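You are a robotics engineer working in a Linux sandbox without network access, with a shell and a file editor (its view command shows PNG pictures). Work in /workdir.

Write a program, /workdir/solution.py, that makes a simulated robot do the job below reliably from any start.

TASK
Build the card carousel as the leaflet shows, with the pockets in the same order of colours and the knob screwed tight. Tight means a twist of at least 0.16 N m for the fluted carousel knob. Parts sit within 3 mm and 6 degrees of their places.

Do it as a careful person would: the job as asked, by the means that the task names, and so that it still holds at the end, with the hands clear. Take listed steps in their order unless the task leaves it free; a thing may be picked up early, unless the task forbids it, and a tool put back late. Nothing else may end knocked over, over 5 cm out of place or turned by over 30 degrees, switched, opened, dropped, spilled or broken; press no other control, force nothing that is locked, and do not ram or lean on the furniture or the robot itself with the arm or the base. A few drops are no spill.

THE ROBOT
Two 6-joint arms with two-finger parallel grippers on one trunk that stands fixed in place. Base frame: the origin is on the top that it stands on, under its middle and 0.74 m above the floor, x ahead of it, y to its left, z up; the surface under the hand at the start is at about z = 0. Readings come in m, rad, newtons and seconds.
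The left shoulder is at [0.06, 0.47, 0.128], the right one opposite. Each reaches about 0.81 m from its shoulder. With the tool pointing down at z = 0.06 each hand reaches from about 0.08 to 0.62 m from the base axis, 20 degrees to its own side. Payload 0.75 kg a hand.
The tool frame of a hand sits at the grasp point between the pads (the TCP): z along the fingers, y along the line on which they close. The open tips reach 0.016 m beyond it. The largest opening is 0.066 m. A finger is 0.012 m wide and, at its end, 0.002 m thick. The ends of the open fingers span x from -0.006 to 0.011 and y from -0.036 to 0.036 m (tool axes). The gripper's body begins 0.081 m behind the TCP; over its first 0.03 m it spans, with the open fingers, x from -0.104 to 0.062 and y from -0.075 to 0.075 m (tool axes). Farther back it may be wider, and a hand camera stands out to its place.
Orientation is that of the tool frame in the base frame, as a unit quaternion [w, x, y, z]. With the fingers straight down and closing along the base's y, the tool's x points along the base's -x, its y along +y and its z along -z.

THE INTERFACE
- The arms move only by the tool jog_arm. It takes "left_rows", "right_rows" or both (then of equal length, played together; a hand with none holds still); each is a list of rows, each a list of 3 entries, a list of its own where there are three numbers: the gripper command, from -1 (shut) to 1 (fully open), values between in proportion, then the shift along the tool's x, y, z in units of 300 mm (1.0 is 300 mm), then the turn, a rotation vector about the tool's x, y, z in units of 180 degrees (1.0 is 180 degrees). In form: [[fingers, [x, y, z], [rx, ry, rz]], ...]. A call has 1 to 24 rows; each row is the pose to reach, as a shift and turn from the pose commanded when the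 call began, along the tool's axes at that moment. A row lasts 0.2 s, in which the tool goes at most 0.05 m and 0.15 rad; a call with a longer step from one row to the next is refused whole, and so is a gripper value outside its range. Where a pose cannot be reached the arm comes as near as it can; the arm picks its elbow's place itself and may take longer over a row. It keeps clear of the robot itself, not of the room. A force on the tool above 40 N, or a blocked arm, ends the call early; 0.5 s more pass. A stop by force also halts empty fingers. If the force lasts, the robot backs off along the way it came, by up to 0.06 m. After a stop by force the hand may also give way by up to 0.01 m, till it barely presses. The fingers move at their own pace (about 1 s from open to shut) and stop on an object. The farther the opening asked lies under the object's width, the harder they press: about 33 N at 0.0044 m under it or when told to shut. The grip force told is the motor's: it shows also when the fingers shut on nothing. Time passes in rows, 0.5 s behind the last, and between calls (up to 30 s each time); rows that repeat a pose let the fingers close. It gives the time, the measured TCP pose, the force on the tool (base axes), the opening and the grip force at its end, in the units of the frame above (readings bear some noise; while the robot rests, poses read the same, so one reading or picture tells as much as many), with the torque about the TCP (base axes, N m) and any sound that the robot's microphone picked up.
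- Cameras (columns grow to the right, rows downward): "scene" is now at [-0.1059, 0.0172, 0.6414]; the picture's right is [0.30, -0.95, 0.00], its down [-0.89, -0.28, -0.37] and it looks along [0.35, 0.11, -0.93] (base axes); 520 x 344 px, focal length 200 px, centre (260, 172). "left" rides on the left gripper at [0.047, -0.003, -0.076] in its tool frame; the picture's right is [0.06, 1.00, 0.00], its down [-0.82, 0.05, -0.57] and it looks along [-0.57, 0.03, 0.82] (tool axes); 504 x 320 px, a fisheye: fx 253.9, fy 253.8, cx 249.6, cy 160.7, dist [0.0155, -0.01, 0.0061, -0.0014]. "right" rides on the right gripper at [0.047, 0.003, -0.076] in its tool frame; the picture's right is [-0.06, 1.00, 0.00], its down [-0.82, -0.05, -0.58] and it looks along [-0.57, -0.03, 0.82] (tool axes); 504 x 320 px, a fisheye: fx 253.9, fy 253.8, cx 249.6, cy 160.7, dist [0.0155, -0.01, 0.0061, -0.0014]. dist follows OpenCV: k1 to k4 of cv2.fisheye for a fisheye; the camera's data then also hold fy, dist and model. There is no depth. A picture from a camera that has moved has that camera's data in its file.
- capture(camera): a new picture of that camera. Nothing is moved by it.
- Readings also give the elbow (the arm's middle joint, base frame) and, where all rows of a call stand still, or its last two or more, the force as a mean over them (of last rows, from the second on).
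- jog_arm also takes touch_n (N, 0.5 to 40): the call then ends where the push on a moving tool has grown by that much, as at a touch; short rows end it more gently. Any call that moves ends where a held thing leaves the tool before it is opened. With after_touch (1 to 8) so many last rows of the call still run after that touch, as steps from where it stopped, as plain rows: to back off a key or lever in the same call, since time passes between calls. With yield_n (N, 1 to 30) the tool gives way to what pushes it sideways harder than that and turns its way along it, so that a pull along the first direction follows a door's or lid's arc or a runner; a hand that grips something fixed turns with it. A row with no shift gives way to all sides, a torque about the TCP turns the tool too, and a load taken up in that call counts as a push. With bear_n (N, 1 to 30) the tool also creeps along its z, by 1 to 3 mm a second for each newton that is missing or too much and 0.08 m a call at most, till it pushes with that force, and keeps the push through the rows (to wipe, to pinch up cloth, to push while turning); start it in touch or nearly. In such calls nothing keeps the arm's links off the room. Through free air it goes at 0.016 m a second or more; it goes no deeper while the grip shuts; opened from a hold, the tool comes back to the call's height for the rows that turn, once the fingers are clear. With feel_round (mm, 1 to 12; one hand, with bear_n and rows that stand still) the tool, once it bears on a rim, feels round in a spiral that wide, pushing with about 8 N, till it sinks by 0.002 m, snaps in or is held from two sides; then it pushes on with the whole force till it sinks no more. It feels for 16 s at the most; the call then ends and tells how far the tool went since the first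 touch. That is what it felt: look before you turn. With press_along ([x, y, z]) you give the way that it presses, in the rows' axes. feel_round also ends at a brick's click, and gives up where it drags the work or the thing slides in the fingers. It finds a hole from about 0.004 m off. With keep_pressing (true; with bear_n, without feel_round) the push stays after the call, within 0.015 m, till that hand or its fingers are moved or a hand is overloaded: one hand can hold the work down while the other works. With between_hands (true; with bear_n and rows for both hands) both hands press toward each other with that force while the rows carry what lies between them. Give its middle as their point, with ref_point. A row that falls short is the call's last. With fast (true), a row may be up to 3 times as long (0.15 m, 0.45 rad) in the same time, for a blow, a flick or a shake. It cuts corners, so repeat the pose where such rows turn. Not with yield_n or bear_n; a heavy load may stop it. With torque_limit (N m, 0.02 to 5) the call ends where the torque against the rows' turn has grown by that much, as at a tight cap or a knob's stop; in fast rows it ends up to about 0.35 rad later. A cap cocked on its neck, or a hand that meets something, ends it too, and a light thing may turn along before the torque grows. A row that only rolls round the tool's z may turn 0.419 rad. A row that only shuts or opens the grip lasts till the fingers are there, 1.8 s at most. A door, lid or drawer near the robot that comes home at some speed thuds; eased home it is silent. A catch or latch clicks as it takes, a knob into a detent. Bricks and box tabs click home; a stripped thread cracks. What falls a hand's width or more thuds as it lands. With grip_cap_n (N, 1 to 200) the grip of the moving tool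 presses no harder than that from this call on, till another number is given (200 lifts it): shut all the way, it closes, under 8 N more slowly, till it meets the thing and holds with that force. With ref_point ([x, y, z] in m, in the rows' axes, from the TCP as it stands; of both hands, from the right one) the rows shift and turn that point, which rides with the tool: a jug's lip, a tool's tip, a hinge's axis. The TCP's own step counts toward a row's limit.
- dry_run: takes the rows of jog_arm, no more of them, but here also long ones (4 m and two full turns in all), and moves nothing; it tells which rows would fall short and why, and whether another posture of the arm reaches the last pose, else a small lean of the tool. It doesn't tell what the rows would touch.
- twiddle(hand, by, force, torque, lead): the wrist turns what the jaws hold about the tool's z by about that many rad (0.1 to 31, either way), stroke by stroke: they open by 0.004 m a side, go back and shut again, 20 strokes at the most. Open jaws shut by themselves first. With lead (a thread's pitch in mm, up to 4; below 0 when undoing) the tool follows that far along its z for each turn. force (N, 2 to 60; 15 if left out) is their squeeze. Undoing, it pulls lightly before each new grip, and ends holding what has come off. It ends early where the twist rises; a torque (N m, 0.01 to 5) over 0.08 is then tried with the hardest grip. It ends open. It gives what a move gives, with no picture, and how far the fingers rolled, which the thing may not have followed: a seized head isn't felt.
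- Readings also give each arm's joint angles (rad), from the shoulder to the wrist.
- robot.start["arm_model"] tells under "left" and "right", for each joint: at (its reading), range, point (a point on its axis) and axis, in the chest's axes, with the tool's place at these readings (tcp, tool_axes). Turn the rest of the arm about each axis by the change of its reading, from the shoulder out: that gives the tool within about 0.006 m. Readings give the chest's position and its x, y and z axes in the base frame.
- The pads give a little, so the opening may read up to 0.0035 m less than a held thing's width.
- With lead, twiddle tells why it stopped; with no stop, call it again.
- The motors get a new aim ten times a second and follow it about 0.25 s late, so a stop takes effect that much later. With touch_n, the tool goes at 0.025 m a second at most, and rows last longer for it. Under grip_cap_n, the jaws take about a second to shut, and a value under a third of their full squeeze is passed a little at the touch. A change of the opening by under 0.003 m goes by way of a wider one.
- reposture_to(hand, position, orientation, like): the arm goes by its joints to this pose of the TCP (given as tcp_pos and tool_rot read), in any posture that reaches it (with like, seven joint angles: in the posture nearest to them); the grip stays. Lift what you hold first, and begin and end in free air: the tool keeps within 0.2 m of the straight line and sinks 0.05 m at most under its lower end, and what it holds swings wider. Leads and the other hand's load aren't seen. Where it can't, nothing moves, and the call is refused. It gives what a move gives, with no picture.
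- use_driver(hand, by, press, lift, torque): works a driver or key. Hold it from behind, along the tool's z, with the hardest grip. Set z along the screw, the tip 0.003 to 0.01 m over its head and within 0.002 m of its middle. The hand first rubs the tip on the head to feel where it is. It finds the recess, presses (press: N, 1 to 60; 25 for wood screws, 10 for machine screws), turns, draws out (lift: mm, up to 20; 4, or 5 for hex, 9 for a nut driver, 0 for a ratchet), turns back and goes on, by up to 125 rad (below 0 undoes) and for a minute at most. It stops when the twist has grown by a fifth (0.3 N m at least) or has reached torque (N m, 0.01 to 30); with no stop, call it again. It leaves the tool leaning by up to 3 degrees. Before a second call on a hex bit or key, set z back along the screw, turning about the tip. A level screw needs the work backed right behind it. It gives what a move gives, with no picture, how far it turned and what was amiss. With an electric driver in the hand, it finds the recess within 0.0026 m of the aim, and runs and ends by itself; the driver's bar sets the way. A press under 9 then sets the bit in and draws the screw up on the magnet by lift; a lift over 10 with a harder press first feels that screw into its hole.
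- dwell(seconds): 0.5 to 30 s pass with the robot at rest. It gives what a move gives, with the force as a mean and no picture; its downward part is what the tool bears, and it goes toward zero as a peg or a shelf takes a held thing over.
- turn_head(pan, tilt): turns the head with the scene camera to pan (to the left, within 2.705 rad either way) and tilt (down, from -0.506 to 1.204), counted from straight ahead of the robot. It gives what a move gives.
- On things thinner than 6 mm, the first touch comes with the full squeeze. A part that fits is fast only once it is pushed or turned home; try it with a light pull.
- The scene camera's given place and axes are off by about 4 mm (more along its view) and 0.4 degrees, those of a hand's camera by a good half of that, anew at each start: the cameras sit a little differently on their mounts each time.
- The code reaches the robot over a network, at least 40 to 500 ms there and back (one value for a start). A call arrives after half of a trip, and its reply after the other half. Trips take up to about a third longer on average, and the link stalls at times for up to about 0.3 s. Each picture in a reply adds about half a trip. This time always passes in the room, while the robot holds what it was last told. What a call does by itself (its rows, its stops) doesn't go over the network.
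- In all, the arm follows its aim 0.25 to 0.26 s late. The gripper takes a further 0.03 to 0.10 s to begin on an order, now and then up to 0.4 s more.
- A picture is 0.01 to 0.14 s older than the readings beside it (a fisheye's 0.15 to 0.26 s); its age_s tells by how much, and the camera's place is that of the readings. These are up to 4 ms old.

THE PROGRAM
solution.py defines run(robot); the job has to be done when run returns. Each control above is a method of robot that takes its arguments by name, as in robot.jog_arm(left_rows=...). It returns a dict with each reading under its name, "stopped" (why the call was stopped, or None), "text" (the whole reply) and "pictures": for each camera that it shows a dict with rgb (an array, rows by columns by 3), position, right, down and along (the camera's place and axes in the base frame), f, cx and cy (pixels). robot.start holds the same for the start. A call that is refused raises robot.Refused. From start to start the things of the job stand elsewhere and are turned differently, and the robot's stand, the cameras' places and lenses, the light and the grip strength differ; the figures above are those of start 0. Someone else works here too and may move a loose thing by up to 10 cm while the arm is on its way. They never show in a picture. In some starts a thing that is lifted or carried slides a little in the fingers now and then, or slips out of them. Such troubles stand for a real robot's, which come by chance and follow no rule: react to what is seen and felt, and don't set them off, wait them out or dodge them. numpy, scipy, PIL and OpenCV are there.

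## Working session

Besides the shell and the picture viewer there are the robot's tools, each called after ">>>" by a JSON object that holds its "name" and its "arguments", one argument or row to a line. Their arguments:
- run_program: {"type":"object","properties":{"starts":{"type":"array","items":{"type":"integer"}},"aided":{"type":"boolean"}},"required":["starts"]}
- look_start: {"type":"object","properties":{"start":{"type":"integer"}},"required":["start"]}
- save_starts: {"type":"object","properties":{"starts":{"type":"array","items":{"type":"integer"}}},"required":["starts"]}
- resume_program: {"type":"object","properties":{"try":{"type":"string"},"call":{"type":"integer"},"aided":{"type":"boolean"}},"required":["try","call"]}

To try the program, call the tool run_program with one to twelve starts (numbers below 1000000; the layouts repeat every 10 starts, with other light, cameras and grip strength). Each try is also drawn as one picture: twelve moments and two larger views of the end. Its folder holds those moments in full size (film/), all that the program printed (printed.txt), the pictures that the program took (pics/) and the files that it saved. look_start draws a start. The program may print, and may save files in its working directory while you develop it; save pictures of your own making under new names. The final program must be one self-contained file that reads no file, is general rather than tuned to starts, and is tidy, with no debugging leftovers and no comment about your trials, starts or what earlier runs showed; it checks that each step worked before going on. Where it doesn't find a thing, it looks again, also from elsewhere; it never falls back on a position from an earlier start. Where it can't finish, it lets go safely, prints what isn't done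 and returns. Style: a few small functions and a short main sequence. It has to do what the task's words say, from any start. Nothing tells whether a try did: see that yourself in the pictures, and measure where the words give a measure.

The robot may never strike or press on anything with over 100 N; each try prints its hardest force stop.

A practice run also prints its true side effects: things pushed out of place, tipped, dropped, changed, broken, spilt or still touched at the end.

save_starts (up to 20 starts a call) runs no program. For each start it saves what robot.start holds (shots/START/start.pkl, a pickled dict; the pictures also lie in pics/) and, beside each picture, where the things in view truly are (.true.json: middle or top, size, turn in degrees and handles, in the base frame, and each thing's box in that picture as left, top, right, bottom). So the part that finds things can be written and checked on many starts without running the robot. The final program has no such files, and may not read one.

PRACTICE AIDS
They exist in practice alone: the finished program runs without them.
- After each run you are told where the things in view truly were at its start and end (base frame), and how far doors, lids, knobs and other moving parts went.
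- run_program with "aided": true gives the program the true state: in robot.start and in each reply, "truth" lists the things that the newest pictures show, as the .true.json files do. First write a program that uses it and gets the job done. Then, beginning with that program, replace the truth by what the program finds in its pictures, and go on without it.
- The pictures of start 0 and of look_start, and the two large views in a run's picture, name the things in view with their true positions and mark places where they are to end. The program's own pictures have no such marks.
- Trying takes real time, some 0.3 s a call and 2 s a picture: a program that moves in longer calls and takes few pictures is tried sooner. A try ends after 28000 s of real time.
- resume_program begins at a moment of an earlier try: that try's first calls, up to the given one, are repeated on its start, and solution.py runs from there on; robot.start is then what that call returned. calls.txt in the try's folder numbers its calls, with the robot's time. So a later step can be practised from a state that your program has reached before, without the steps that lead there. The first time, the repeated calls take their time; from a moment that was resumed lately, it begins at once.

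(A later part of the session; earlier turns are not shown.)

```bash
cd /workdir; cat src/a_geometry.py src/b_vision.py
```

```text
"""Builds the card carousel: foot, thrust ring, hub, four pockets, knob.

Every part has an edge model. The scene camera finds the parts roughly; the hand cameras then
fit the models to both the held part and its seat, and the arm is steered by the difference.
"""
import copy
from collections import namedtuple

import cv2
import numpy as np
from numpy.linalg import inv, norm
from scipy.spatial import cKDTree
from scipy.spatial.transform import Rotation

MM = 0.001
DEG = np.pi / 180


class Trouble(Exception):
    """A step did not work out."""


# ---------------------------------------------------------------- poses and shapes

def unit(v):
    return v / norm(v, axis=-1, keepdims=True)


def pose(at=(0, 0, 0), turn=(0, 0, 0)):
    """4 x 4 pose from a position and a rotation (vector or matrix)."""
    out = np.eye(4)
    out[:3, :3] = turn if np.ndim(turn) == 2 else Rotation.from_rotvec(turn).as_matrix()
    out[:3, 3] = at
    return out


def flat(x, y, z=0.0, yaw=0.0):
    return pose((x, y, z), (0, 0, yaw))


def raised(T, height):
    return flat(0, 0, height) @ T


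def carry(T, points):
    return points @ T[:3, :3].T + T[:3, 3]


def rotvec(T):
    return Rotation.from_matrix(T[:3, :3]).as_rotvec()


def twist(T):
    return np.r_[T[:3, 3], rotvec(T)]


def yaw_of(T):
    return np.arctan2(T[1, 0], T[0, 0])


def upright(T):
    return flat(*T[:2, 3], 0, yaw_of(T))


def on_table(T):
    return np.allclose(T, upright(T))


def wrap(angle, period=2 * np.pi):
    return (angle + period / 2) % period - period / 2


def rect(x0, x1, y0, y1, z):
    return np.array([(x0, y0, z), (x1, y0, z), (x1, y1, z), (x0, y1, z)], float)


def circle(r, z, n=40):
    a = np.arange(n) * 2 * np.pi / n
    return np.c_[r * np.cos(a), r * np.sin(a), np.full(n, z)]


def box(x0, x1, y0, y1, z0, z1):
    return np.array([rect(x0, x1, y0, y1, z0), rect(x0, x1, y0, y1, z1)])


def cone(r0, z0, r1, z1, n=40):
    return np.array([circle(r0, z0, n), circle(r1, z1, n)])


def slab(x0, x1, outline):
    return np.array([[(x, y, z) for y, z in outline] for x in (x0, x1)], float)


class Shape:
    """Convex solids (two parallel outlines each, in mm), with points along their edges.

    It looks the same after a turn of so many degrees (symmetry; 0 if it is round).
    """

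    def __init__(self, solids, holes=(), spacing=2.0, symmetry=360):
        self.solids, self.symmetry, self.faces, edges = solids, symmetry * DEG, [], []
        for a, b in (solid * MM for solid in solids):
            a2, b2, n = np.roll(a, -1, 0), np.roll(b, -1, 0), len(a)
            cap = np.cross(a[1] - a[0], a[2] - a[0])
            normals, on = unit(np.vstack([np.cross(a2 - a, b - a), cap, cap])), np.vstack([a, a[0], b[0]])
            normals *= np.sign(((on - (a + b).mean(0) / 2) * normals).sum(1))[:, None]
            self.faces.append((normals, (normals * on).sum(1)))
            for i in range(n):
                edges += [(a[i], a2[i], normals[i], normals[n]), (b[i], b2[i], normals[i], normals[n + 1]),
                          (a[i], b[i], normals[i], normals[i - 1])]
        rims = [(p, q, (0, 0, 1), (0, 0, 0)) for h in holes for p, q in zip(h * MM, np.roll(h * MM, -1, 0))]
        start, end, left, right = np.array(edges + rims).transpose(1, 0, 2)
        length = norm(end - start, axis=1)
        count = np.maximum(1, np.round(length / (spacing * MM))).astype(int)
        e = np.repeat(np.arange(len(count)), count)
        part = np.concatenate([(np.arange(k) + 0.5) / k for k in count])
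        points, along = start[e] + (end - start)[e] * part[:, None], unit(end - start)[e]
        sharp = (left * right).sum(1)[e] < 0.9
        # Probe round each edge point, to drop the seams where two solids join flush.
        a = (np.arange(16)[:, None, None] + 0.5) * np.pi / 8
        probes = points + 0.3 * MM * (np.cos(a) * left[e] + np.sin(a) * np.cross(along, left[e]))
        buried = (self.distance(probes) < 1e-7).sum(0)
        first = np.isin(np.arange(len(e)), np.unique(np.round(points * 2000), axis=0, return_index=True)[1])
        keep = (e >= len(edges)) | np.where(sharp, first & (buried != 8) & (buried < 15), buried <= 8)
        self.points, self.along, self.sharp = points[keep], along[keep], sharp[keep]
        self.left, self.right, self.step = left[e][keep], right[e][keep], (length / count)[e][keep]

    def between(self, low, high):
        """The same solids, with only the edges between two heights (mm)."""
        part, keep = copy.copy(self), (self.points[:, 2] > low * MM) & (self.points[:, 2] < high * MM)
        for field in ('points', 'along', 'sharp', 'left', 'right', 'step'):
            setattr(part, field, getattr(self, field)[keep])
        return part

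    def distance(self, points):
        return np.min([(points @ normals.T - d).max(-1) for normals, d in self.faces], axis=0)

    def hides(self, eye, points, margin=-0.1 * MM):
        """Which points cannot be seen from the eye for this shape, grown by the margin."""
        rays, hidden = points - eye, np.zeros(len(points), bool)
        for normals, d in self.faces:
            slope = rays @ normals.T + 1e-12
            t = (d + margin - normals @ eye) / slope
            hidden |= np.where(slope < 0, t, 0).max(1).clip(0) < np.where(slope > 0, t, 1).min(1).clip(max=0.998)
        return hidden

    def seen_from(self, eye):
        left, right = (((eye - self.points) * n).sum(1) > 0 for n in (self.left, self.right))
        i = np.flatnonzero(np.where(self.sharp, left | right, left != right))
        return i[~self.hides(eye, self.points[i])]


# ---------------------------------------------------------------- the kit and the robot's body

def hub_solids():
    arm = [box(10, 20.4, -5.7, 5.7, 0, 7.4), box(20.4, 64, -12.5, 12.5, 0, 7.4),
           slab(46.1, 49.7, [(-9.7, 7.4), (9.7, 7.4), (9.7, 35), (7, 39.2), (-7, 39.2), (-9.7, 35)])]
    return [cone(11.8, 0, 11.8, 70)] + [carry(flat(0, 0, 0, k * 90 * DEG), s) for k in range(4) for s in arm]


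def pocket_solids():
    end = [(-6.6, 0), (17.1, 0), (17.1, 27.7), (-6.6, 44.6)]
    return [box(-48, 48, -8.7, -6.6, 0, 50), box(-45.9, 45.9, 15, 17.1, 0, 27.7), box(-45.9, 45.9, -6.6, 15, 0, 2),
            slab(-48, -45.9, end), slab(45.9, 48, end), box(-13.3, 13.3, -16.8, -14.2, 0, 33.5),
            box(-13.3, -10.8, -14.2, -8.7, 0, 33.5), box(10.8, 13.3, -14.2, -8.7, 0, 33.5)]


def foot_solids():
    return [cone(66, 0, 66, 9.2, 90), cone(66, 9.2, 18.9, 16, 90), cone(18.9, 16, 16.1, 21.8),
            cone(5, 21.8, 5, 102, 24), cone(4, 101, 4, 113, 24), cone(4, 113, 3, 114, 24)]


RING_SEAT, HUB_SEAT, POCKET_SEAT, KNOB_SEAT, POST_TOP, TONGUE_TOP = MM * np.array([22.2, 31, 38.5, 102, 114, 70.2])
POCKET_RADIUS, FOOT_RADIUS, CAROUSEL_RADIUS, THREAD_LENGTH = MM * np.array([59.35, 66, 91, 7.5])

FOOT = Shape(foot_solids(), symmetry=0)
DISC, POST = FOOT.between(-1, 22.5), FOOT.between(101.9, 115)  # the post's shiny shaft shows false edges
POST.sharp = POST.points[:, 2] > 113.9 * MM
RING = Shape([cone(16, 0, 16, 8.2)], holes=[circle(5.4, 8.2)], symmetry=0)
HUB = Shape(hub_solids(), holes=[circle(5.3, 70)], symmetry=90)
POCKET = Shape(pocket_solids())
KNOB = Shape([cone(10.7, 0, 10.7, 13), cone(15.4, 13, 15.4, 27)], symmetry=0)
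STAND = Shape(foot_solids() + [solid + (0, 0, HUB_SEAT / MM) for solid in hub_solids()], symmetry=90)
LEAFLET = Shape([slab(-210, 210, [(-96, 0), (-95, 0), (38, 265), (37, 265)])], spacing=8)
MAST = Shape([cone(47, 0, 47, 48, 16), box(-34, 30, -33, 33, 48, 115),
              np.array([circle(21, 115, 8) - (5, 0, 0), circle(21, 560, 8) - (180, 0, 0)])], spacing=20)
ARM_BASE = Shape([cone(108, 0, 108, 18, 8), cone(72, 18, 72, 85, 12), cone(60, 85, 60, 160, 12),
                  box(-205, 0, -50, 50, 0, 55)], spacing=20)
FINGER = Shape([np.array([rect(-1.5, 8.8, 0, 0.1, 16.4), rect(-27, 24.4, 6.3, 32, -60)]), box(0, 30, 3, 34, -64, -41)],
               spacing=4)
PALM = Shape([box(-30, 35, -75, 75, -130, -81), box(-104, 62, -30, 30, -150, -78)], spacing=10)

FINGER_OUTLINE = MM * np.array([[(17.2, 17.4, -25), (8.8, -0.14, 16.44)], [(8.8, 0, 16.44), (-1.5, 0, 16.44)],
                                [(-1.5, 0, 16.44), (-15.2, 3.43, -25)]])
CAMERA_MOUNT = {'left': pose((0.047, -0.0028, -0.076), (-0.4900, -0.4612, 1.4595)),
                'right': pose((0.047, 0.0028, -0.076), (-0.4688, -0.4977, 1.5743))}
COLOURS = ('red', 'yellow', 'green', 'blue')
SHAPES = {'leaflet': LEAFLET, 'foot': FOOT, 'ring': RING, 'hub': HUB, 'knob': KNOB, **dict.fromkeys(COLOURS, POCKET)}


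def fingers_at(tool, gap):
    return [(FINGER, tool @ np.diag([1, side, 1, 1]) @ flat(0, gap / 2)) for side in (1, -1)]


def clearance(movers, obstacles):
    """The least distance between two lists of (shape, pose)."""
    points = np.vstack([carry(T, shape.points) for shape, T in movers])
    return min(shape.distance(carry(inv(T), points)).min() for shape, T in obstacles)


# ---------------------------------------------------------------- fitting shapes to pictures

class View:
    """A picture, the camera's pose, and the shapes (shape, pose) that may stand in the way."""

    def __init__(self, picture, camera=None):
        self.lens, self.screens = picture, []
        self.told = pose(picture['position'], Rotation.from_matrix(
            np.c_[picture['right'], picture['down'], picture['along']]).as_matrix())
        self.camera = self.told if camera is None else camera
        self.image = cv2.GaussianBlur(picture['rgb'].astype(np.float32), (0, 0), 0.5)
        smooth = cv2.GaussianBlur(self.image, (0, 0), 1.0)
        self.slopes = [cv2.Sobel(smooth, -1, *d) / 8 for d in ((1, 0), (0, 1))]
        self.size = np.array(self.image.shape[1::-1])

    def project(self, points):
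        lens, p = self.lens, carry(inv(self.camera), points)
        if 'dist' in lens:
            r = norm(p[..., :2], axis=-1) + 1e-12
            angle = np.arctan2(r, p[..., 2])
            scale = angle * np.polyval(np.r_[lens['dist'][::-1], 1], angle ** 2) / r
        else:
            scale = 1 / p[..., 2].clip(1e-3)
        return p[..., :2] * scale[..., None] * (lens['f'], lens.get('fy', lens['f'])) + (lens['cx'], lens['cy'])

    def sample(self, pixels, image=None):
        pixels = pixels.astype(np.float32)
        return cv2.remap(self.image if image is None else image, pixels[..., 0], pixels[..., 1],
                         cv2.INTER_CUBIC, borderMode=cv2.BORDER_REPLICATE)

    def shows(self, points, margin=0.8 * MM):
        pixels = self.project(points)
        ok = ((pixels > 3) & (pixels < self.size - 4)).all(1) & (norm(pixels - self.size / 2, axis=1) < 270)
        for shape, T in self.screens:
            ok[ok] = ~shape.hides(carry(inv(T), self.camera[:3, 3]), carry(inv(T), points[ok]), margin)
        return ok

    def outline(self, shape, T):
        """The visible edge points of a shape: places, pixels, normals in the picture, weights."""
        i = shape.seen_from(carry(inv(T), self.camera[:3, 3]))
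        i = i[self.shows(carry(T, shape.points[i]))]
        return self.edge_marks(carry(T, shape.points[i]), shape.along[i] @ T[:3, :3].T * shape.step[i, None])

    def edge_marks(self, points, steps):
        pixels = self.project(points)
        along = (self.project(points + steps / 10) - pixels) * 10
        return points, pixels, unit(along)[:, ::-1] * (1, -1), (norm(along, axis=1) / 3).clip(max=1)

    def edge_offsets(self, pixels, normals, spread):
        """How far along each normal the likeliest edge lies (px), and how strong it is."""
        s = np.arange(-int(2.5 * spread) - 2, int(2.5 * spread) + 2.1, 0.5)
        line = pixels[:, None] + s[:, None] * normals[:, None]
        profile = np.mean([self.sample(line + k * normals[:, None, ::-1] * (1, -1)) for k in (-1, 0, 1)], axis=0)
        slope = norm(profile[:, 2:] - profile[:, :-2], axis=-1)
        before, here, after, s = slope[:, :-2], slope[:, 1:-1], slope[:, 2:], s[2:-2]
        merit = ((here > before) & (here >= after)) * np.sqrt(here) * np.exp(-0.5 * (s / spread) ** 2)
        best = np.arange(len(pixels)), merit.argmax(1)
        fine = 0.25 * (before - after)[best] / (before - 2 * here + after)[best].clip(max=-1e-6)
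        return s[best[1]] + fine.clip(-0.5, 0.5), here[best] * (merit[best] > 0)


def refine(view, marks, T, doubt, spreads=(3, 2, 2, 1.5, 1.2, 1.2, 1.2), prior=None):
    """Moves pose T till the edge marks(T) lie on the picture's edges.

    The doubt is the covariance (3 shifts, 3 turns, in its own axes) of the prior, which is T if none is given.
    Returns the pose, the share of the edges that were found in their places, and the doubt that is left.
    """
    prior, stiffness = T if prior is None else prior, inv(doubt)
    for spread in spreads:
        points, pixels, normals, weight = marks(T)
        if weight.sum() < 5:
            return T, 0.0, doubt
        offset, strength = view.edge_offsets(pixels, normals, spread)
        share = np.average((abs(offset) < 0.9) * (strength / 10).clip(max=1) ** 2, weights=weight)
        weight = weight * (strength / 20).clip(max=1) ** 2 / (1 + (2 * offset / spread) ** 2) ** 2
        shift = np.stack([((view.project(points + 1e-6 * axis) - pixels) * normals).sum(1) * 1e6
                          for axis in T[:3, :3].T], axis=1)
        J = np.c_[shift, np.cross(carry(inv(T), points), shift)]
        left = inv(J.T * weight @ J + stiffness)
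        step = left @ (J.T @ (weight * offset) + stiffness @ twist(inv(T) @ prior))
        T = T @ pose(step[:3], step[3:])
    return T, share, left


def guesses(view, shape, poses, reach, count):
    """Slides each pose's outline over the picture by up to reach px; returns the best poses."""
    stride = 1 if reach < 12 else 2
    shifts = np.mgrid[-reach:reach + 1:stride, -reach:reach + 1:stride].reshape(2, -1).T
    found = []
    for T in poses:
        points, pixels, normals, weight = view.outline(shape, T)
        if weight.sum() < 6:
            continue
        i = np.arange(0, len(points), len(points) // 250 + 1)
        u, v = (pixels[i].round().astype(int) + shifts[:, None]).clip(0, view.size - 1).transpose(2, 0, 1)
        slope = norm(view.slopes[0][v, u] * normals[i, :1] + view.slopes[1][v, u] * normals[i, 1:], axis=-1)
        score = np.sqrt(slope.clip(max=25)) @ weight[i] / weight[i].sum()
        middle = points.mean(0)
        per_metre = (view.project(middle + MM * np.eye(3)[:2]) - view.project(middle)).T / MM
        for _ in range(count):
            k = score.argmax()
            found.append((score[k], flat(*np.linalg.solve(per_metre, shifts[k])) @ T))
            score[norm(shifts - shifts[k], axis=1) < 4] = 0
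    return [T for _, T in sorted(found, key=lambda f: -f[0])[:count]]


def slack(level, height, tilt, yaw):
    """The doubt in a pose, from its scatter in mm and degrees."""
    return np.diag(np.square([level * MM, level * MM, height * MM, tilt * DEG, tilt * DEG, yaw * DEG]))


def spun(shape, T, span, step):
    """A pose turned about its axis by up to span degrees either way."""
    span = min(span, round(shape.symmetry / DEG / 2))
    return [T @ flat(0, 0, 0, yaw * DEG) for yaw in range(-(span // step) * step, span + 1, step)]


def fit(view, shape, starts, doubt, reach, count=3):
    """The pose at which the shape matches the picture best, up to reach px from one of the starts."""
    tries = [refine(view, lambda T: view.outline(shape, T), S, doubt) for S in guesses(view, shape, starts, reach, count)]
    return max(tries, key=lambda f: f[1], default=(starts[0], 0.0, doubt))


def lean_to_post(view, T, doubt):
    """Leans the fitted foot till its post's top lies where the picture shows it, if it does."""
    leans = [np.cross((0, 0, 1), (inv(T) @ P)[:3, 3]) / POST_TOP for P in guesses(view, POST, [T], 11, 4)]
    tries = [refine(view, lambda P: view.outline(POST, P), T @ pose(turn=lean), doubt, (1.5, 1.2, 1.2, 1.2), T)
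             for lean in leans]
    oddness = lambda P: twist(inv(T) @ P) @ inv(doubt) @ twist(inv(T) @ P)
    found, share, left = max(tries, key=lambda f: f[1] - 0.02 * oddness(f[0]), default=(T, 0.0, doubt))
    note('post', round(share, 2), np.round([f[1] for f in tries], 2) * 100, rotvec(inv(T) @ found) / DEG, round(oddness(found), 1))
    return (found, left) if share > 0.4 else (T, doubt)


def find_mount(picture, side, gap):
    """Where the hand's camera truly sits in the tool frame, from the outline of the open fingers."""
    view, part = View(picture, CAMERA_MOUNT[side]), np.linspace(0.06, 0.94, 16)[:, None, None]
    start, end = FINGER_OUTLINE.transpose(1, 0, 2) + (0, gap / 2, 0)
    points = (start + part * (end - start)).reshape(-1, 3)
    steps = np.tile((end - start) / 16, (16, 1))
    points, steps = (carry(inv(view.camera), np.r_[a, a * (1, -1, 1)]) for a in (points, steps))
    steps -= inv(view.camera)[:3, 3]
    nominal = view.camera
    marks = lambda T: view.edge_marks(carry(T, points), steps @ T[:3, :3].T)
    T, share, _ = refine(view, marks, nominal, slack(3, 3, 0.1, 0.1), spreads=[10] * 3 + [5] * 3 + [2] * 3 + [1.2] * 3)
    return nominal @ inv(T) @ nominal, share


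# ---------------------------------------------------------------- finding the parts on the table

TABLE_GRID = np.stack(np.meshgrid(np.arange(-0.16, 0.52, 0.004), np.arange(-0.52, 0.52, 0.004), indexing='ij'), -1)
LOOKS = {'foot': (0.066, 0.010), 'ring': (0.016, 0.008), 'hub': (0.05, 0.02), 'knob': (0.016, 0.02),
         **dict.fromkeys(COLOURS, (0.03, 0.025))}  # radius and height of the patch that a part shows
HUES = {'red': 0, 'yellow': 48, 'green': 135, 'blue': 225}
TABLE_COLOUR = np.array([165, 150, 122])
ON_TABLE = slack(20, 0.1, 0.01, 10)


def top_view(view, image, height):
    return view.sample(view.project(np.dstack([TABLE_GRID, np.full(TABLE_GRID.shape[:2], height)])), image)


def likeness(view, name):
    """0 to 1 for each pixel: has it the part's colour, judged against that of the table?"""
    middle = (abs(TABLE_GRID - (0.13, 0)) < (0.16, 0.3)).all(-1)
    ratio = view.image / np.median(top_view(view, view.image, 0)[middle], axis=0)
    level = ratio.mean(-1)
    hue, saturation, value = cv2.split(cv2.cvtColor((ratio * TABLE_COLOUR).astype(np.float32), cv2.COLOR_RGB2HSV))
    cool = (ratio[..., 2] - ratio[..., 0]) / level.clip(0.2)
    if name in HUES:
        vivid = (saturation - (0.2 if name in ('green', 'blue') else 0.45)) * 6
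        score = np.minimum(vivid, 3 - abs(wrap(hue - HUES[name], 360)) / 10) * (value > 15)
    elif name in ('ring', 'leaflet'):
        score = np.minimum((ratio[..., 2] - 1.15) * 5, (level - 1.05) * 8)
    else:
        score = np.minimum(np.maximum((0.7 - level) * 5, (cool - 0.08) * 7), (0.55 - saturation) * 8 + (level < 0.2) * 8)
        score = np.minimum(score, (1.1 - level) * 8)
    return score.clip(0, 1).astype(np.float32)


def find_leaflet(view):
    """The leaflet leans ahead of the robot or behind it: the bright sheet with the right outline."""
    bright = cv2.morphologyEx(likeness(view, 'leaflet'), cv2.MORPH_CLOSE, np.ones((15, 15)))
    u, v = np.meshgrid(np.arange(-0.225, 0.23, 0.01), np.arange(-0.045, 0.7, 0.03))
    sheet = np.stack([u, 0.133 * v - 0.096, 0.265 * v], -1).reshape(-1, 3)
    inside = ((abs(u) < 0.21) & (v > 0)).ravel()
    tries = [flat(ahead * x, y, 0, (yaw - ahead * 90) * DEG) for ahead in (1, -1) for x in np.arange(0.15, 0.65, 0.015)
             for y in np.arange(-0.25, 0.25, 0.02) for yaw in range(-20, 21, 5)]

    def contrast(T):
        pixels = view.project(carry(T, sheet))
        seen = ((pixels > 0) & (pixels < view.size)).all(1)
        values = view.sample(pixels[None], bright)[0] * seen
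        return values[inside].mean() - values[~inside].mean()

    return fit(view, LEAFLET, spun(LEAFLET, max(tries, key=contrast), 4, 2), ON_TABLE, 8)[0]


def colour_match(view, like, shape, T):
    """How much more of the part's colour lies inside its outline than round it."""
    eye, middle = view.camera[:3, 3], carry(T, shape.points.mean(0))
    across = np.mgrid[-1:1:41j, -1:1:41j].reshape(2, -1).T @ view.camera[:3, :2].T
    spots = middle + 1.6 * abs(shape.points).max() * across
    inside = shape.hides(carry(inv(T), eye), carry(inv(T), 2 * spots - eye))
    around = (cv2.dilate(inside.reshape(41, 41).astype(np.uint8), np.ones((5, 5))).ravel() > 0) & ~inside
    values = view.sample(view.project(spots)[None], like)[0] * view.shows(spots)
    return values[inside].mean() - values[around].mean()


def find_part(view, name):
    """Looks for a loose part in a scene picture: patches of its colour, checked against its shape."""
    (radius, height), shape, like = LOOKS[name], SHAPES[name], likeness(view, name)
    spots = np.c_[TABLE_GRID.reshape(-1, 2), np.full(TABLE_GRID.size // 2, height)]
    patch = top_view(view, like, height)
    tinted = np.flatnonzero(patch > 0.05)
    patch.flat[tinted] *= view.shows(spots[tinted], 8 * MM)
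    blur = lambda r: cv2.GaussianBlur(patch, (0, 0), r / 0.004)
    response = blur(0.6 * radius) - blur(1.3 * radius)
    peaks = np.flatnonzero((response == cv2.dilate(response, np.ones((9, 9)))) & (response > 0.06))
    best, merit = None, 0.3
    for k in sorted(peaks, key=lambda k: -response.flat[k])[:6]:
        T, share, _ = fit(view, shape, spun(shape, flat(*spots[k, :2]), 180, 10), ON_TABLE, 7, 5)
        score = share * colour_match(view, like, shape, T)
        if score > merit:
            best, merit = T, score
        if merit > 0.6:
            break
    return best
```

```bash
cd /workdir; cat src/c_arm.py src/d_bench.py
```

```text
# ---------------------------------------------------------------- the arms

JOINTS = [0, 1, 3, 4, 5, 6]  # the third entry of the joint readings is not a joint
UPPER_ARM, FOREARM, WRIST = np.array([0.06, 0, 0.3]), 0.3, 0.1997
DOWN = pose(turn=(0, np.pi, 0))
GOOD_FIT = 0.5


def lead(q, way):
    """How far each joint must be aimed beyond q, against the arm's weight and, going this way, its friction."""
    reach = 0.306 * np.sin(q[1] + 0.2) + FOREARM * np.sin(q[1] + q[2])
    return np.array([0, 3 - 56 * reach, -6, 0, 0, 0]) / 1000 + way * np.array([2, 4 + 35 * reach, 8, 1.5, 3, 2]) / 1000


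class Arm:
    """One arm. Its joints are soft, stick, and read wrong by a degree or two; it learns all three."""

    def __init__(self, robot, side):
        self.robot, self.side = robot, side
        model = robot.start['arm_model'][side]
        self.shoulder = np.add(model['point'][1], robot.start['chest position'])
        self.limits = np.array(model['range'])[JOINTS].T
        self.trim = np.zeros(6)
        self.error, self.error_doubt = np.zeros(6), np.eye(6) * (1.5 * DEG) ** 2
        self.mount, self.grip, self.aim = CAMERA_MOUNT[side], 1.0, None
        self.holds = self.grasp = None  # the held part's name, and the grasp used on it
        self.hold = self.sure_hold = None  # its pose in the tool frame: as last seen, and as last seen clearly
        self.read(robot.start)

    def read(self, reply):
        self.reply, self.gap = reply, reply[self.side + '_finger_gap']
        turn = Rotation.from_quat(np.roll(reply[self.side + '_tool_rot'], -1)).as_matrix()
        self.q = self.joints(pose(reply[self.side + '_tcp_pos'], turn))

    def forward(self, q):
        return (pose(self.shoulder, (0, 0, q[0])) @ pose(turn=(0, q[1], 0)) @ pose(UPPER_ARM, (0, q[2], 0))
                @ pose((0, 0, FOREARM), (0, 0, q[3])) @ pose(turn=(0, q[4], 0)) @ pose((0, 0, WRIST), (0, 0, q[5])))

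    def joints(self, T):
        """The joint angles for a tool pose, elbow up; None where it is out of reach."""
        x, y, z = carry(T, np.array([0, 0, -WRIST])) - self.shoulder
        upper, far, bend = norm(UPPER_ARM), norm([x, y, z]), np.arctan2(UPPER_ARM[0], UPPER_ARM[2])
        if far > upper + FOREARM - 0.004:
            return None
        slope, waist = np.arctan2(np.hypot(x, y), z), np.arctan2(y, x)
        shoulder = slope - np.arccos((upper ** 2 + far ** 2 - FOREARM ** 2) / (2 * upper * far)) - bend
        fore = slope + np.arccos((FOREARM ** 2 + far ** 2 - upper ** 2) / (2 * FOREARM * far))
        rest = Rotation.from_euler('ZY', (waist, fore)).inv() * Rotation.from_matrix(T[:3, :3])
        return np.r_[waist, shoulder, fore - shoulder, rest.as_euler('ZYZ')]

    def reserve(self, T):
        """How far the joints are from their limits at a tool pose (rad); below 0 where it is out of reach."""
        q = self.joints(T)
        return -1 if q is None else min((q - self.limits[0]).min(), (self.limits[1] - q).min())

    def eased(self, T, pivot=None):
        """The pose, leaned outward (about the pivot, else on the spot) as far as needed to be within easy reach."""
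        across, pivot = unit(np.cross(T[:3, 3] - self.shoulder, (0, 0, 1))), T[:3, 3] if pivot is None else pivot
        for lean in range(40):
            leaned = pose(pivot, across * lean * DEG) @ pose(-pivot) @ T
            if norm(carry(leaned, np.array([0, 0, -WRIST])) - self.shoulder) < 0.59:
                break
        return leaned

    @property
    def tool(self):
        return self.forward(self.q + self.error)

    def settle(self):
        """Aims the arm afresh where it stands: at the start, and after a call that fell short."""
        self.aim = self.forward(self.q + lead(self.q, 0) + self.trim)
        x, y, z, w = Rotation.from_matrix(self.aim[:3, :3]).as_quat().tolist()
        try:
            self.read(self.robot.reposture_to(hand=self.side, position=self.aim[:3, 3].tolist(), orientation=[w, x, y, z],
                                              like=self.reply[self.side + '_joint angles']))
        except self.robot.Refused:
            self.aim = self.forward(self.q)

    def rows(self, aims):
        steps = [twist(inv(self.aim) @ aim) for aim in aims]
        return {self.side + '_rows': [[self.grip, (s[:3] / 0.3).tolist(), (s[3:] / np.pi).tolist()] for s in steps]}

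    def play_rows(self, aims, **options):
        for i in range(0, len(aims), 24):
            try:
                self.read(self.robot.jog_arm(**self.rows(aims[i:i + 24]), **options))
                fault = self.reply['stopped'] or 'out of reach' in self.reply['text'] and 'out of reach'
            except self.robot.Refused as refusal:
                fault = str(refusal)
            if fault:
                self.settle()
                raise Trouble(f'the {self.side} arm fell short: {fault}')
            self.aim = aims[i:i + 24][-1]

    def sweep(self, q, goal, pace):
        """Joint angles from q to a tool pose, evenly in bearing, reach, height and the tool's turn."""
        if self.reserve(goal) < 0:
            raise Trouble(f'the {self.side} arm cannot reach {goal[:3, 3].round(3)}')
        start, end = self.forward(q), self.joints(goal)
        count = int(max(norm((goal - start)[:3, 3]) / pace, (abs(end - q)[[0, 5]].sum()) / (3 * pace),
                        abs(end - q).max() / (3 * pace))) + 1
        ends = [T[:3, 3] - self.shoulder for T in (start, goal)]
        polar = np.array([(np.arctan2(y, x), np.hypot(x, y), z) for x, y, z in ends])
        path = []
        for part in np.arange(1, count) / count:
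            T, (bearing, reach, height) = self.forward(q + part * (end - q)), np.dot((1 - part, part), polar)
            T[:3, 3] = self.shoulder + (reach * np.cos(bearing), reach * np.sin(bearing), height)
            path.append(self.joints(T) if self.reserve(T) >= 0 else q + part * (end - q))
        return path + [end]

    def path(self, goals, pace):
        """The joint readings along a way through the goals."""
        path = [self.q + self.error]
        for goal in goals:
            path += self.sweep(path[-1], goal, pace)
        return np.array(path) - self.error

    def allows(self, *goals):
        """Would the robot, which keeps well clear of its own body, go through these poses?"""
        try:
            aims = [self.forward(q) for q in self.path(goals, 0.3)[1:]]
            return 'fall short' not in self.robot.dry_run(**self.rows(aims[-24:]))['text']
        except (Trouble, self.robot.Refused):
            return False

    def move(self, *goals, pace=0.028, free=True, wiggle=0.0):
        """Moves the tool through the goals, leading each joint by its friction; the wrist may circle as it goes."""
        path = self.path(goals, pace)
        way, aims, end = np.zeros(6), [], path[-1]
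        for i, (last, q) in enumerate(zip(path, path[1:])):
            way = np.where(abs(q - last) > 0.0003, np.sign(q - last), way) * (abs(path - self.q).max(0) > 0.001)
            circling = wiggle * np.array([0, 0, 0, np.sin(0.8 * i) / max(0.5, np.sin(q[4])), np.cos(0.8 * i), 0])
            aims.append(self.forward(q + lead(q, way) + self.trim + circling))
        self.play_rows(aims + aims[-1:] * 2 + [self.forward(end + lead(end, 0) + self.trim)])
        self.error_doubt += np.eye(6) * (0.3 * DEG) ** 2 * abs(end - path[0]).sum()
        self.trim += 0.3 * free * abs(way) * (end - self.q).clip(-0.008, 0.008)

    def centre(self, point, target, tolerance=0.35 * MM):
        """Brings a point that rides with the tool over a target, by small steps of the wrist alone."""
        wrist = np.eye(6)[3:5]
        for _ in range(8):
            place = lambda step: carry(self.forward(self.q + self.error + step), point)[:2]
            miss = target[:2] - place(0)
            if norm(miss) < tolerance:
                break
            step = np.linalg.solve(np.array([place(1e-4 * d) - place(0) for d in wrist]).T * 1e4, miss) @ wrist
            self.play_rows([self.forward(self.joints(self.aim) + step.clip(-0.01, 0.01))] * 2)
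        return norm(target[:2] - carry(self.tool, point)[:2])

    def look(self, screens=()):
        picture = self.robot.capture(camera=self.side)['pictures'][self.side]
        view = View(picture, self.tool @ self.mount)
        view.screens = fingers_at(self.tool, self.gap) + list(screens)
        return view

    def locate(self, view, shape, T, wide):
        """Fits a standing shape. Its seeming tilt and height also tell how wrong the joints read."""
        tool, q = self.tool, self.q + self.error
        J = np.array([twist(inv(T) @ self.forward(q + d) @ inv(tool) @ T) for d in 1e-6 * np.eye(6)]).T * 1e6
        doubt = slack(15 if wide else 4, *((0.3, 0.05) if on_table(T) else (4, 4)), 3) + J @ self.error_doubt @ J.T
        starts, reach, count = (spun(shape, T, 45, 4), 45, 5) if wide else ([T], 6, 2)
        found, share, left = fit(view, DISC if shape is FOOT else shape, starts, doubt, reach, count)
        if share > GOOD_FIT:
            if shape is FOOT:
                found, left = lean_to_post(view, found, left)
            gain = -self.error_doubt @ J.T @ inv(doubt)
            self.error = self.error + gain @ twist(inv(T) @ found)
            self.error_doubt -= gain @ (doubt - left) @ gain.T
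        return self.tool @ inv(tool) @ found, share

    def fingers(self, gap, force=15):
        """Sets the opening (0 grips, with that force) and returns the opening reached."""
        self.grip = float(np.clip(gap / 0.033 - 1, -1, 1))
        self.play_rows([self.aim] * 3, grip_cap_n=force)
        return self.gap

    def turn(self, angle):
        """Rolls the tool alone, clockwise from above; returns the twist that it then exerts."""
        count = int(abs(angle) / 0.4) + 1
        self.play_rows([self.aim @ flat(0, 0, 0, angle * min(1, i / count)) for i in range(1, count + 2)])
        return self.reply[self.side + '_torque'][2]

    def press(self, depth):
        """Aims the soft arm lower, so that it presses with about a newton for each millimetre."""
        self.play_rows([raised(self.aim, -depth)])

    def polar(self, bearing, reach, height, roll=0.0):
        """A tool-down pose, given from the shoulder."""
        return flat(*self.shoulder[:2], 0, bearing) @ flat(reach, 0, height, -roll) @ DOWN


# ---------------------------------------------------------------- the bench: what stands where

PARTS = ('foot', *COLOURS, 'hub', 'ring', 'knob')
STEPS = ('ring', 'hub', 'green', 'blue', 'yellow', 'red', 'knob')
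ROUND = ('red', 'yellow', 'blue', 'green')  # the leaflet's view from above, anticlockwise
SEATS = {'foot': np.eye(4), 'ring': flat(0, 0, RING_SEAT), 'hub': flat(0, 0, HUB_SEAT), 'knob': flat(0, 0, KNOB_SEAT),
         **{name: flat(0, 0, POCKET_SEAT, k * 90 * DEG) @ flat(0, POCKET_RADIUS) for k, name in enumerate(ROUND)}}
TRAVEL_HEIGHT, SWING_REACH = 0.21, 0.26


def hand_at(tool, gap):
    return fingers_at(tool, gap) + [(PALM, tool)]


class Bench:
    """The two arms, where the loose things stand, and what is built on the foot."""

    def __init__(self, robot):
        self.robot, self.places, self.built, self.thread_left = robot, {}, [], THREAD_LENGTH
        self.plot = None  # where the carousel is to stand
        self.arms = [Arm(robot, side) for side in ('left', 'right')]
        self.body = [(MAST, np.eye(4))] + [(ARM_BASE, flat(*arm.shoulder[:2])) for arm in self.arms]

    def seat(self, name):
        return raised(SEATS[name], self.thread_left * (name == 'knob'))

    def things(self, *but):
        places = {**self.places, **{name: self.places['foot'] @ self.seat(name) for name in self.built}}
        return self.body + [(SHAPES[name], T) for name, T in places.items() if name not in but]

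    def nearest_arm(self, name):
        return min(self.arms, key=lambda arm: norm(arm.shoulder[:2] - self.places[name][:2, 3]))

    def rating(self, arm, tool, gap, *but):
        """How good a tool pose is (below 0: of no use): clear of everything first, then easy for the arm."""
        if arm.reserve(tool) < 0.06:
            return -1
        ease = 1 - 0.05 * abs(arm.joints(tool)[5]) - (1 + tool[2, 2])
        return min(0.025, clearance(hand_at(tool, gap), self.things(*but))) * ease

    def route(self, arm, goal):
        """Up, in toward the arm's own base, round, out and down."""
        goal = arm.eased(goal)
        start, end = arm.joints(arm.tool), arm.joints(goal)
        if end is None:
            raise Trouble(f'the {arm.side} arm cannot reach {goal[:3, 3].round(3)}')
        high = [arm.eased(raised(T, max(0, TRAVEL_HEIGHT - T[2, 3]))) for T in (arm.tool, goal)]
        swing = [arm.polar(q[0], SWING_REACH, T[2, 3], q[5]) for q, T in zip((start, end), high)]
        return [high[0], *(swing if abs(start[0] - end[0]) > 0.35 else ()), high[1], goal]

    def park(self, but=None):
        for arm in self.arms:
            if arm is not but and norm(arm.tool[:2, 3] - arm.shoulder[:2] - (SWING_REACH, 0)) > 0.03:
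                arm.move(*self.route(arm, arm.polar(0, SWING_REACH, 0.26)))

    def travel(self, arm, goal):
        self.park(but=arm)
        arm.move(*self.route(arm, goal))

    def survey(self, wanted):
        """Finds the carousel and the loose parts with the scene camera."""
        self.park()
        view = View(self.robot.capture(camera='scene')['pictures']['scene'])
        view.screens = self.body
        if 'leaflet' not in self.places:
            self.places['leaflet'] = find_leaflet(view)
        view.screens = self.things(*PARTS)
        for name in (name for name in PARTS if name not in self.built):
            found = self.find_carousel(view) if name == 'foot' and self.built else find_part(view, name)
            if found is not None:
                self.places[name] = upright(found)
                view.screens = self.things(*(n for n in PARTS[PARTS.index(name) + 1:] if n not in self.built))
            elif name in (wanted, 'foot') and on_table(self.places.get(name, np.eye(4))):
                raise Trouble(f'the {name} is not to be seen')

    def find_carousel(self, view):
        shape = Shape([carry(self.seat(name), solid * MM) / MM for name in ['foot'] + self.built
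                       for solid in SHAPES[name].solids], symmetry=360 if 'hub' in self.built else 0)
        pockets = {name: likeness(view, name) for name in self.built if name in COLOURS}
        colours = lambda T: sum(colour_match(view, like, POCKET, T @ SEATS[name]) for name, like in pockets.items())
        for reach, span, least in ((6, 20, 0.7), (40, 180, 0.4)):
            found, share, _ = fit(view, shape, spun(shape, self.places['foot'], span, 10), ON_TABLE, reach, 6)
            note('carousel', reach, round(share, 2))
            if share > least:
                return max((found @ flat(0, 0, 0, k * 90 * DEG) for k in range(4)), key=colours)

    def see(self, arm, view, name, shape, rough):
        """Fits a standing shape in a hand's picture and notes its place."""
        T = self.places[name]
        for wide in (False, True)[rough:]:
            found, share = arm.locate(view, shape, T, wide)
            if share > GOOD_FIT:
                if not shape.symmetry:
                    found = found @ flat(0, 0, 0, yaw_of(T) - yaw_of(found))
                self.places[name] = upright(found) if on_table(T) else found
                return found
        self.places[name] = upright(T)
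        raise Trouble(f'the {name} is not where it was')

    def see_stand(self, arm, view, rough=False):
        view.screens += self.things(arm.holds, 'foot', 'hub')
        return self.see(arm, view, 'foot', STAND if 'hub' in self.built else FOOT, rough)
```

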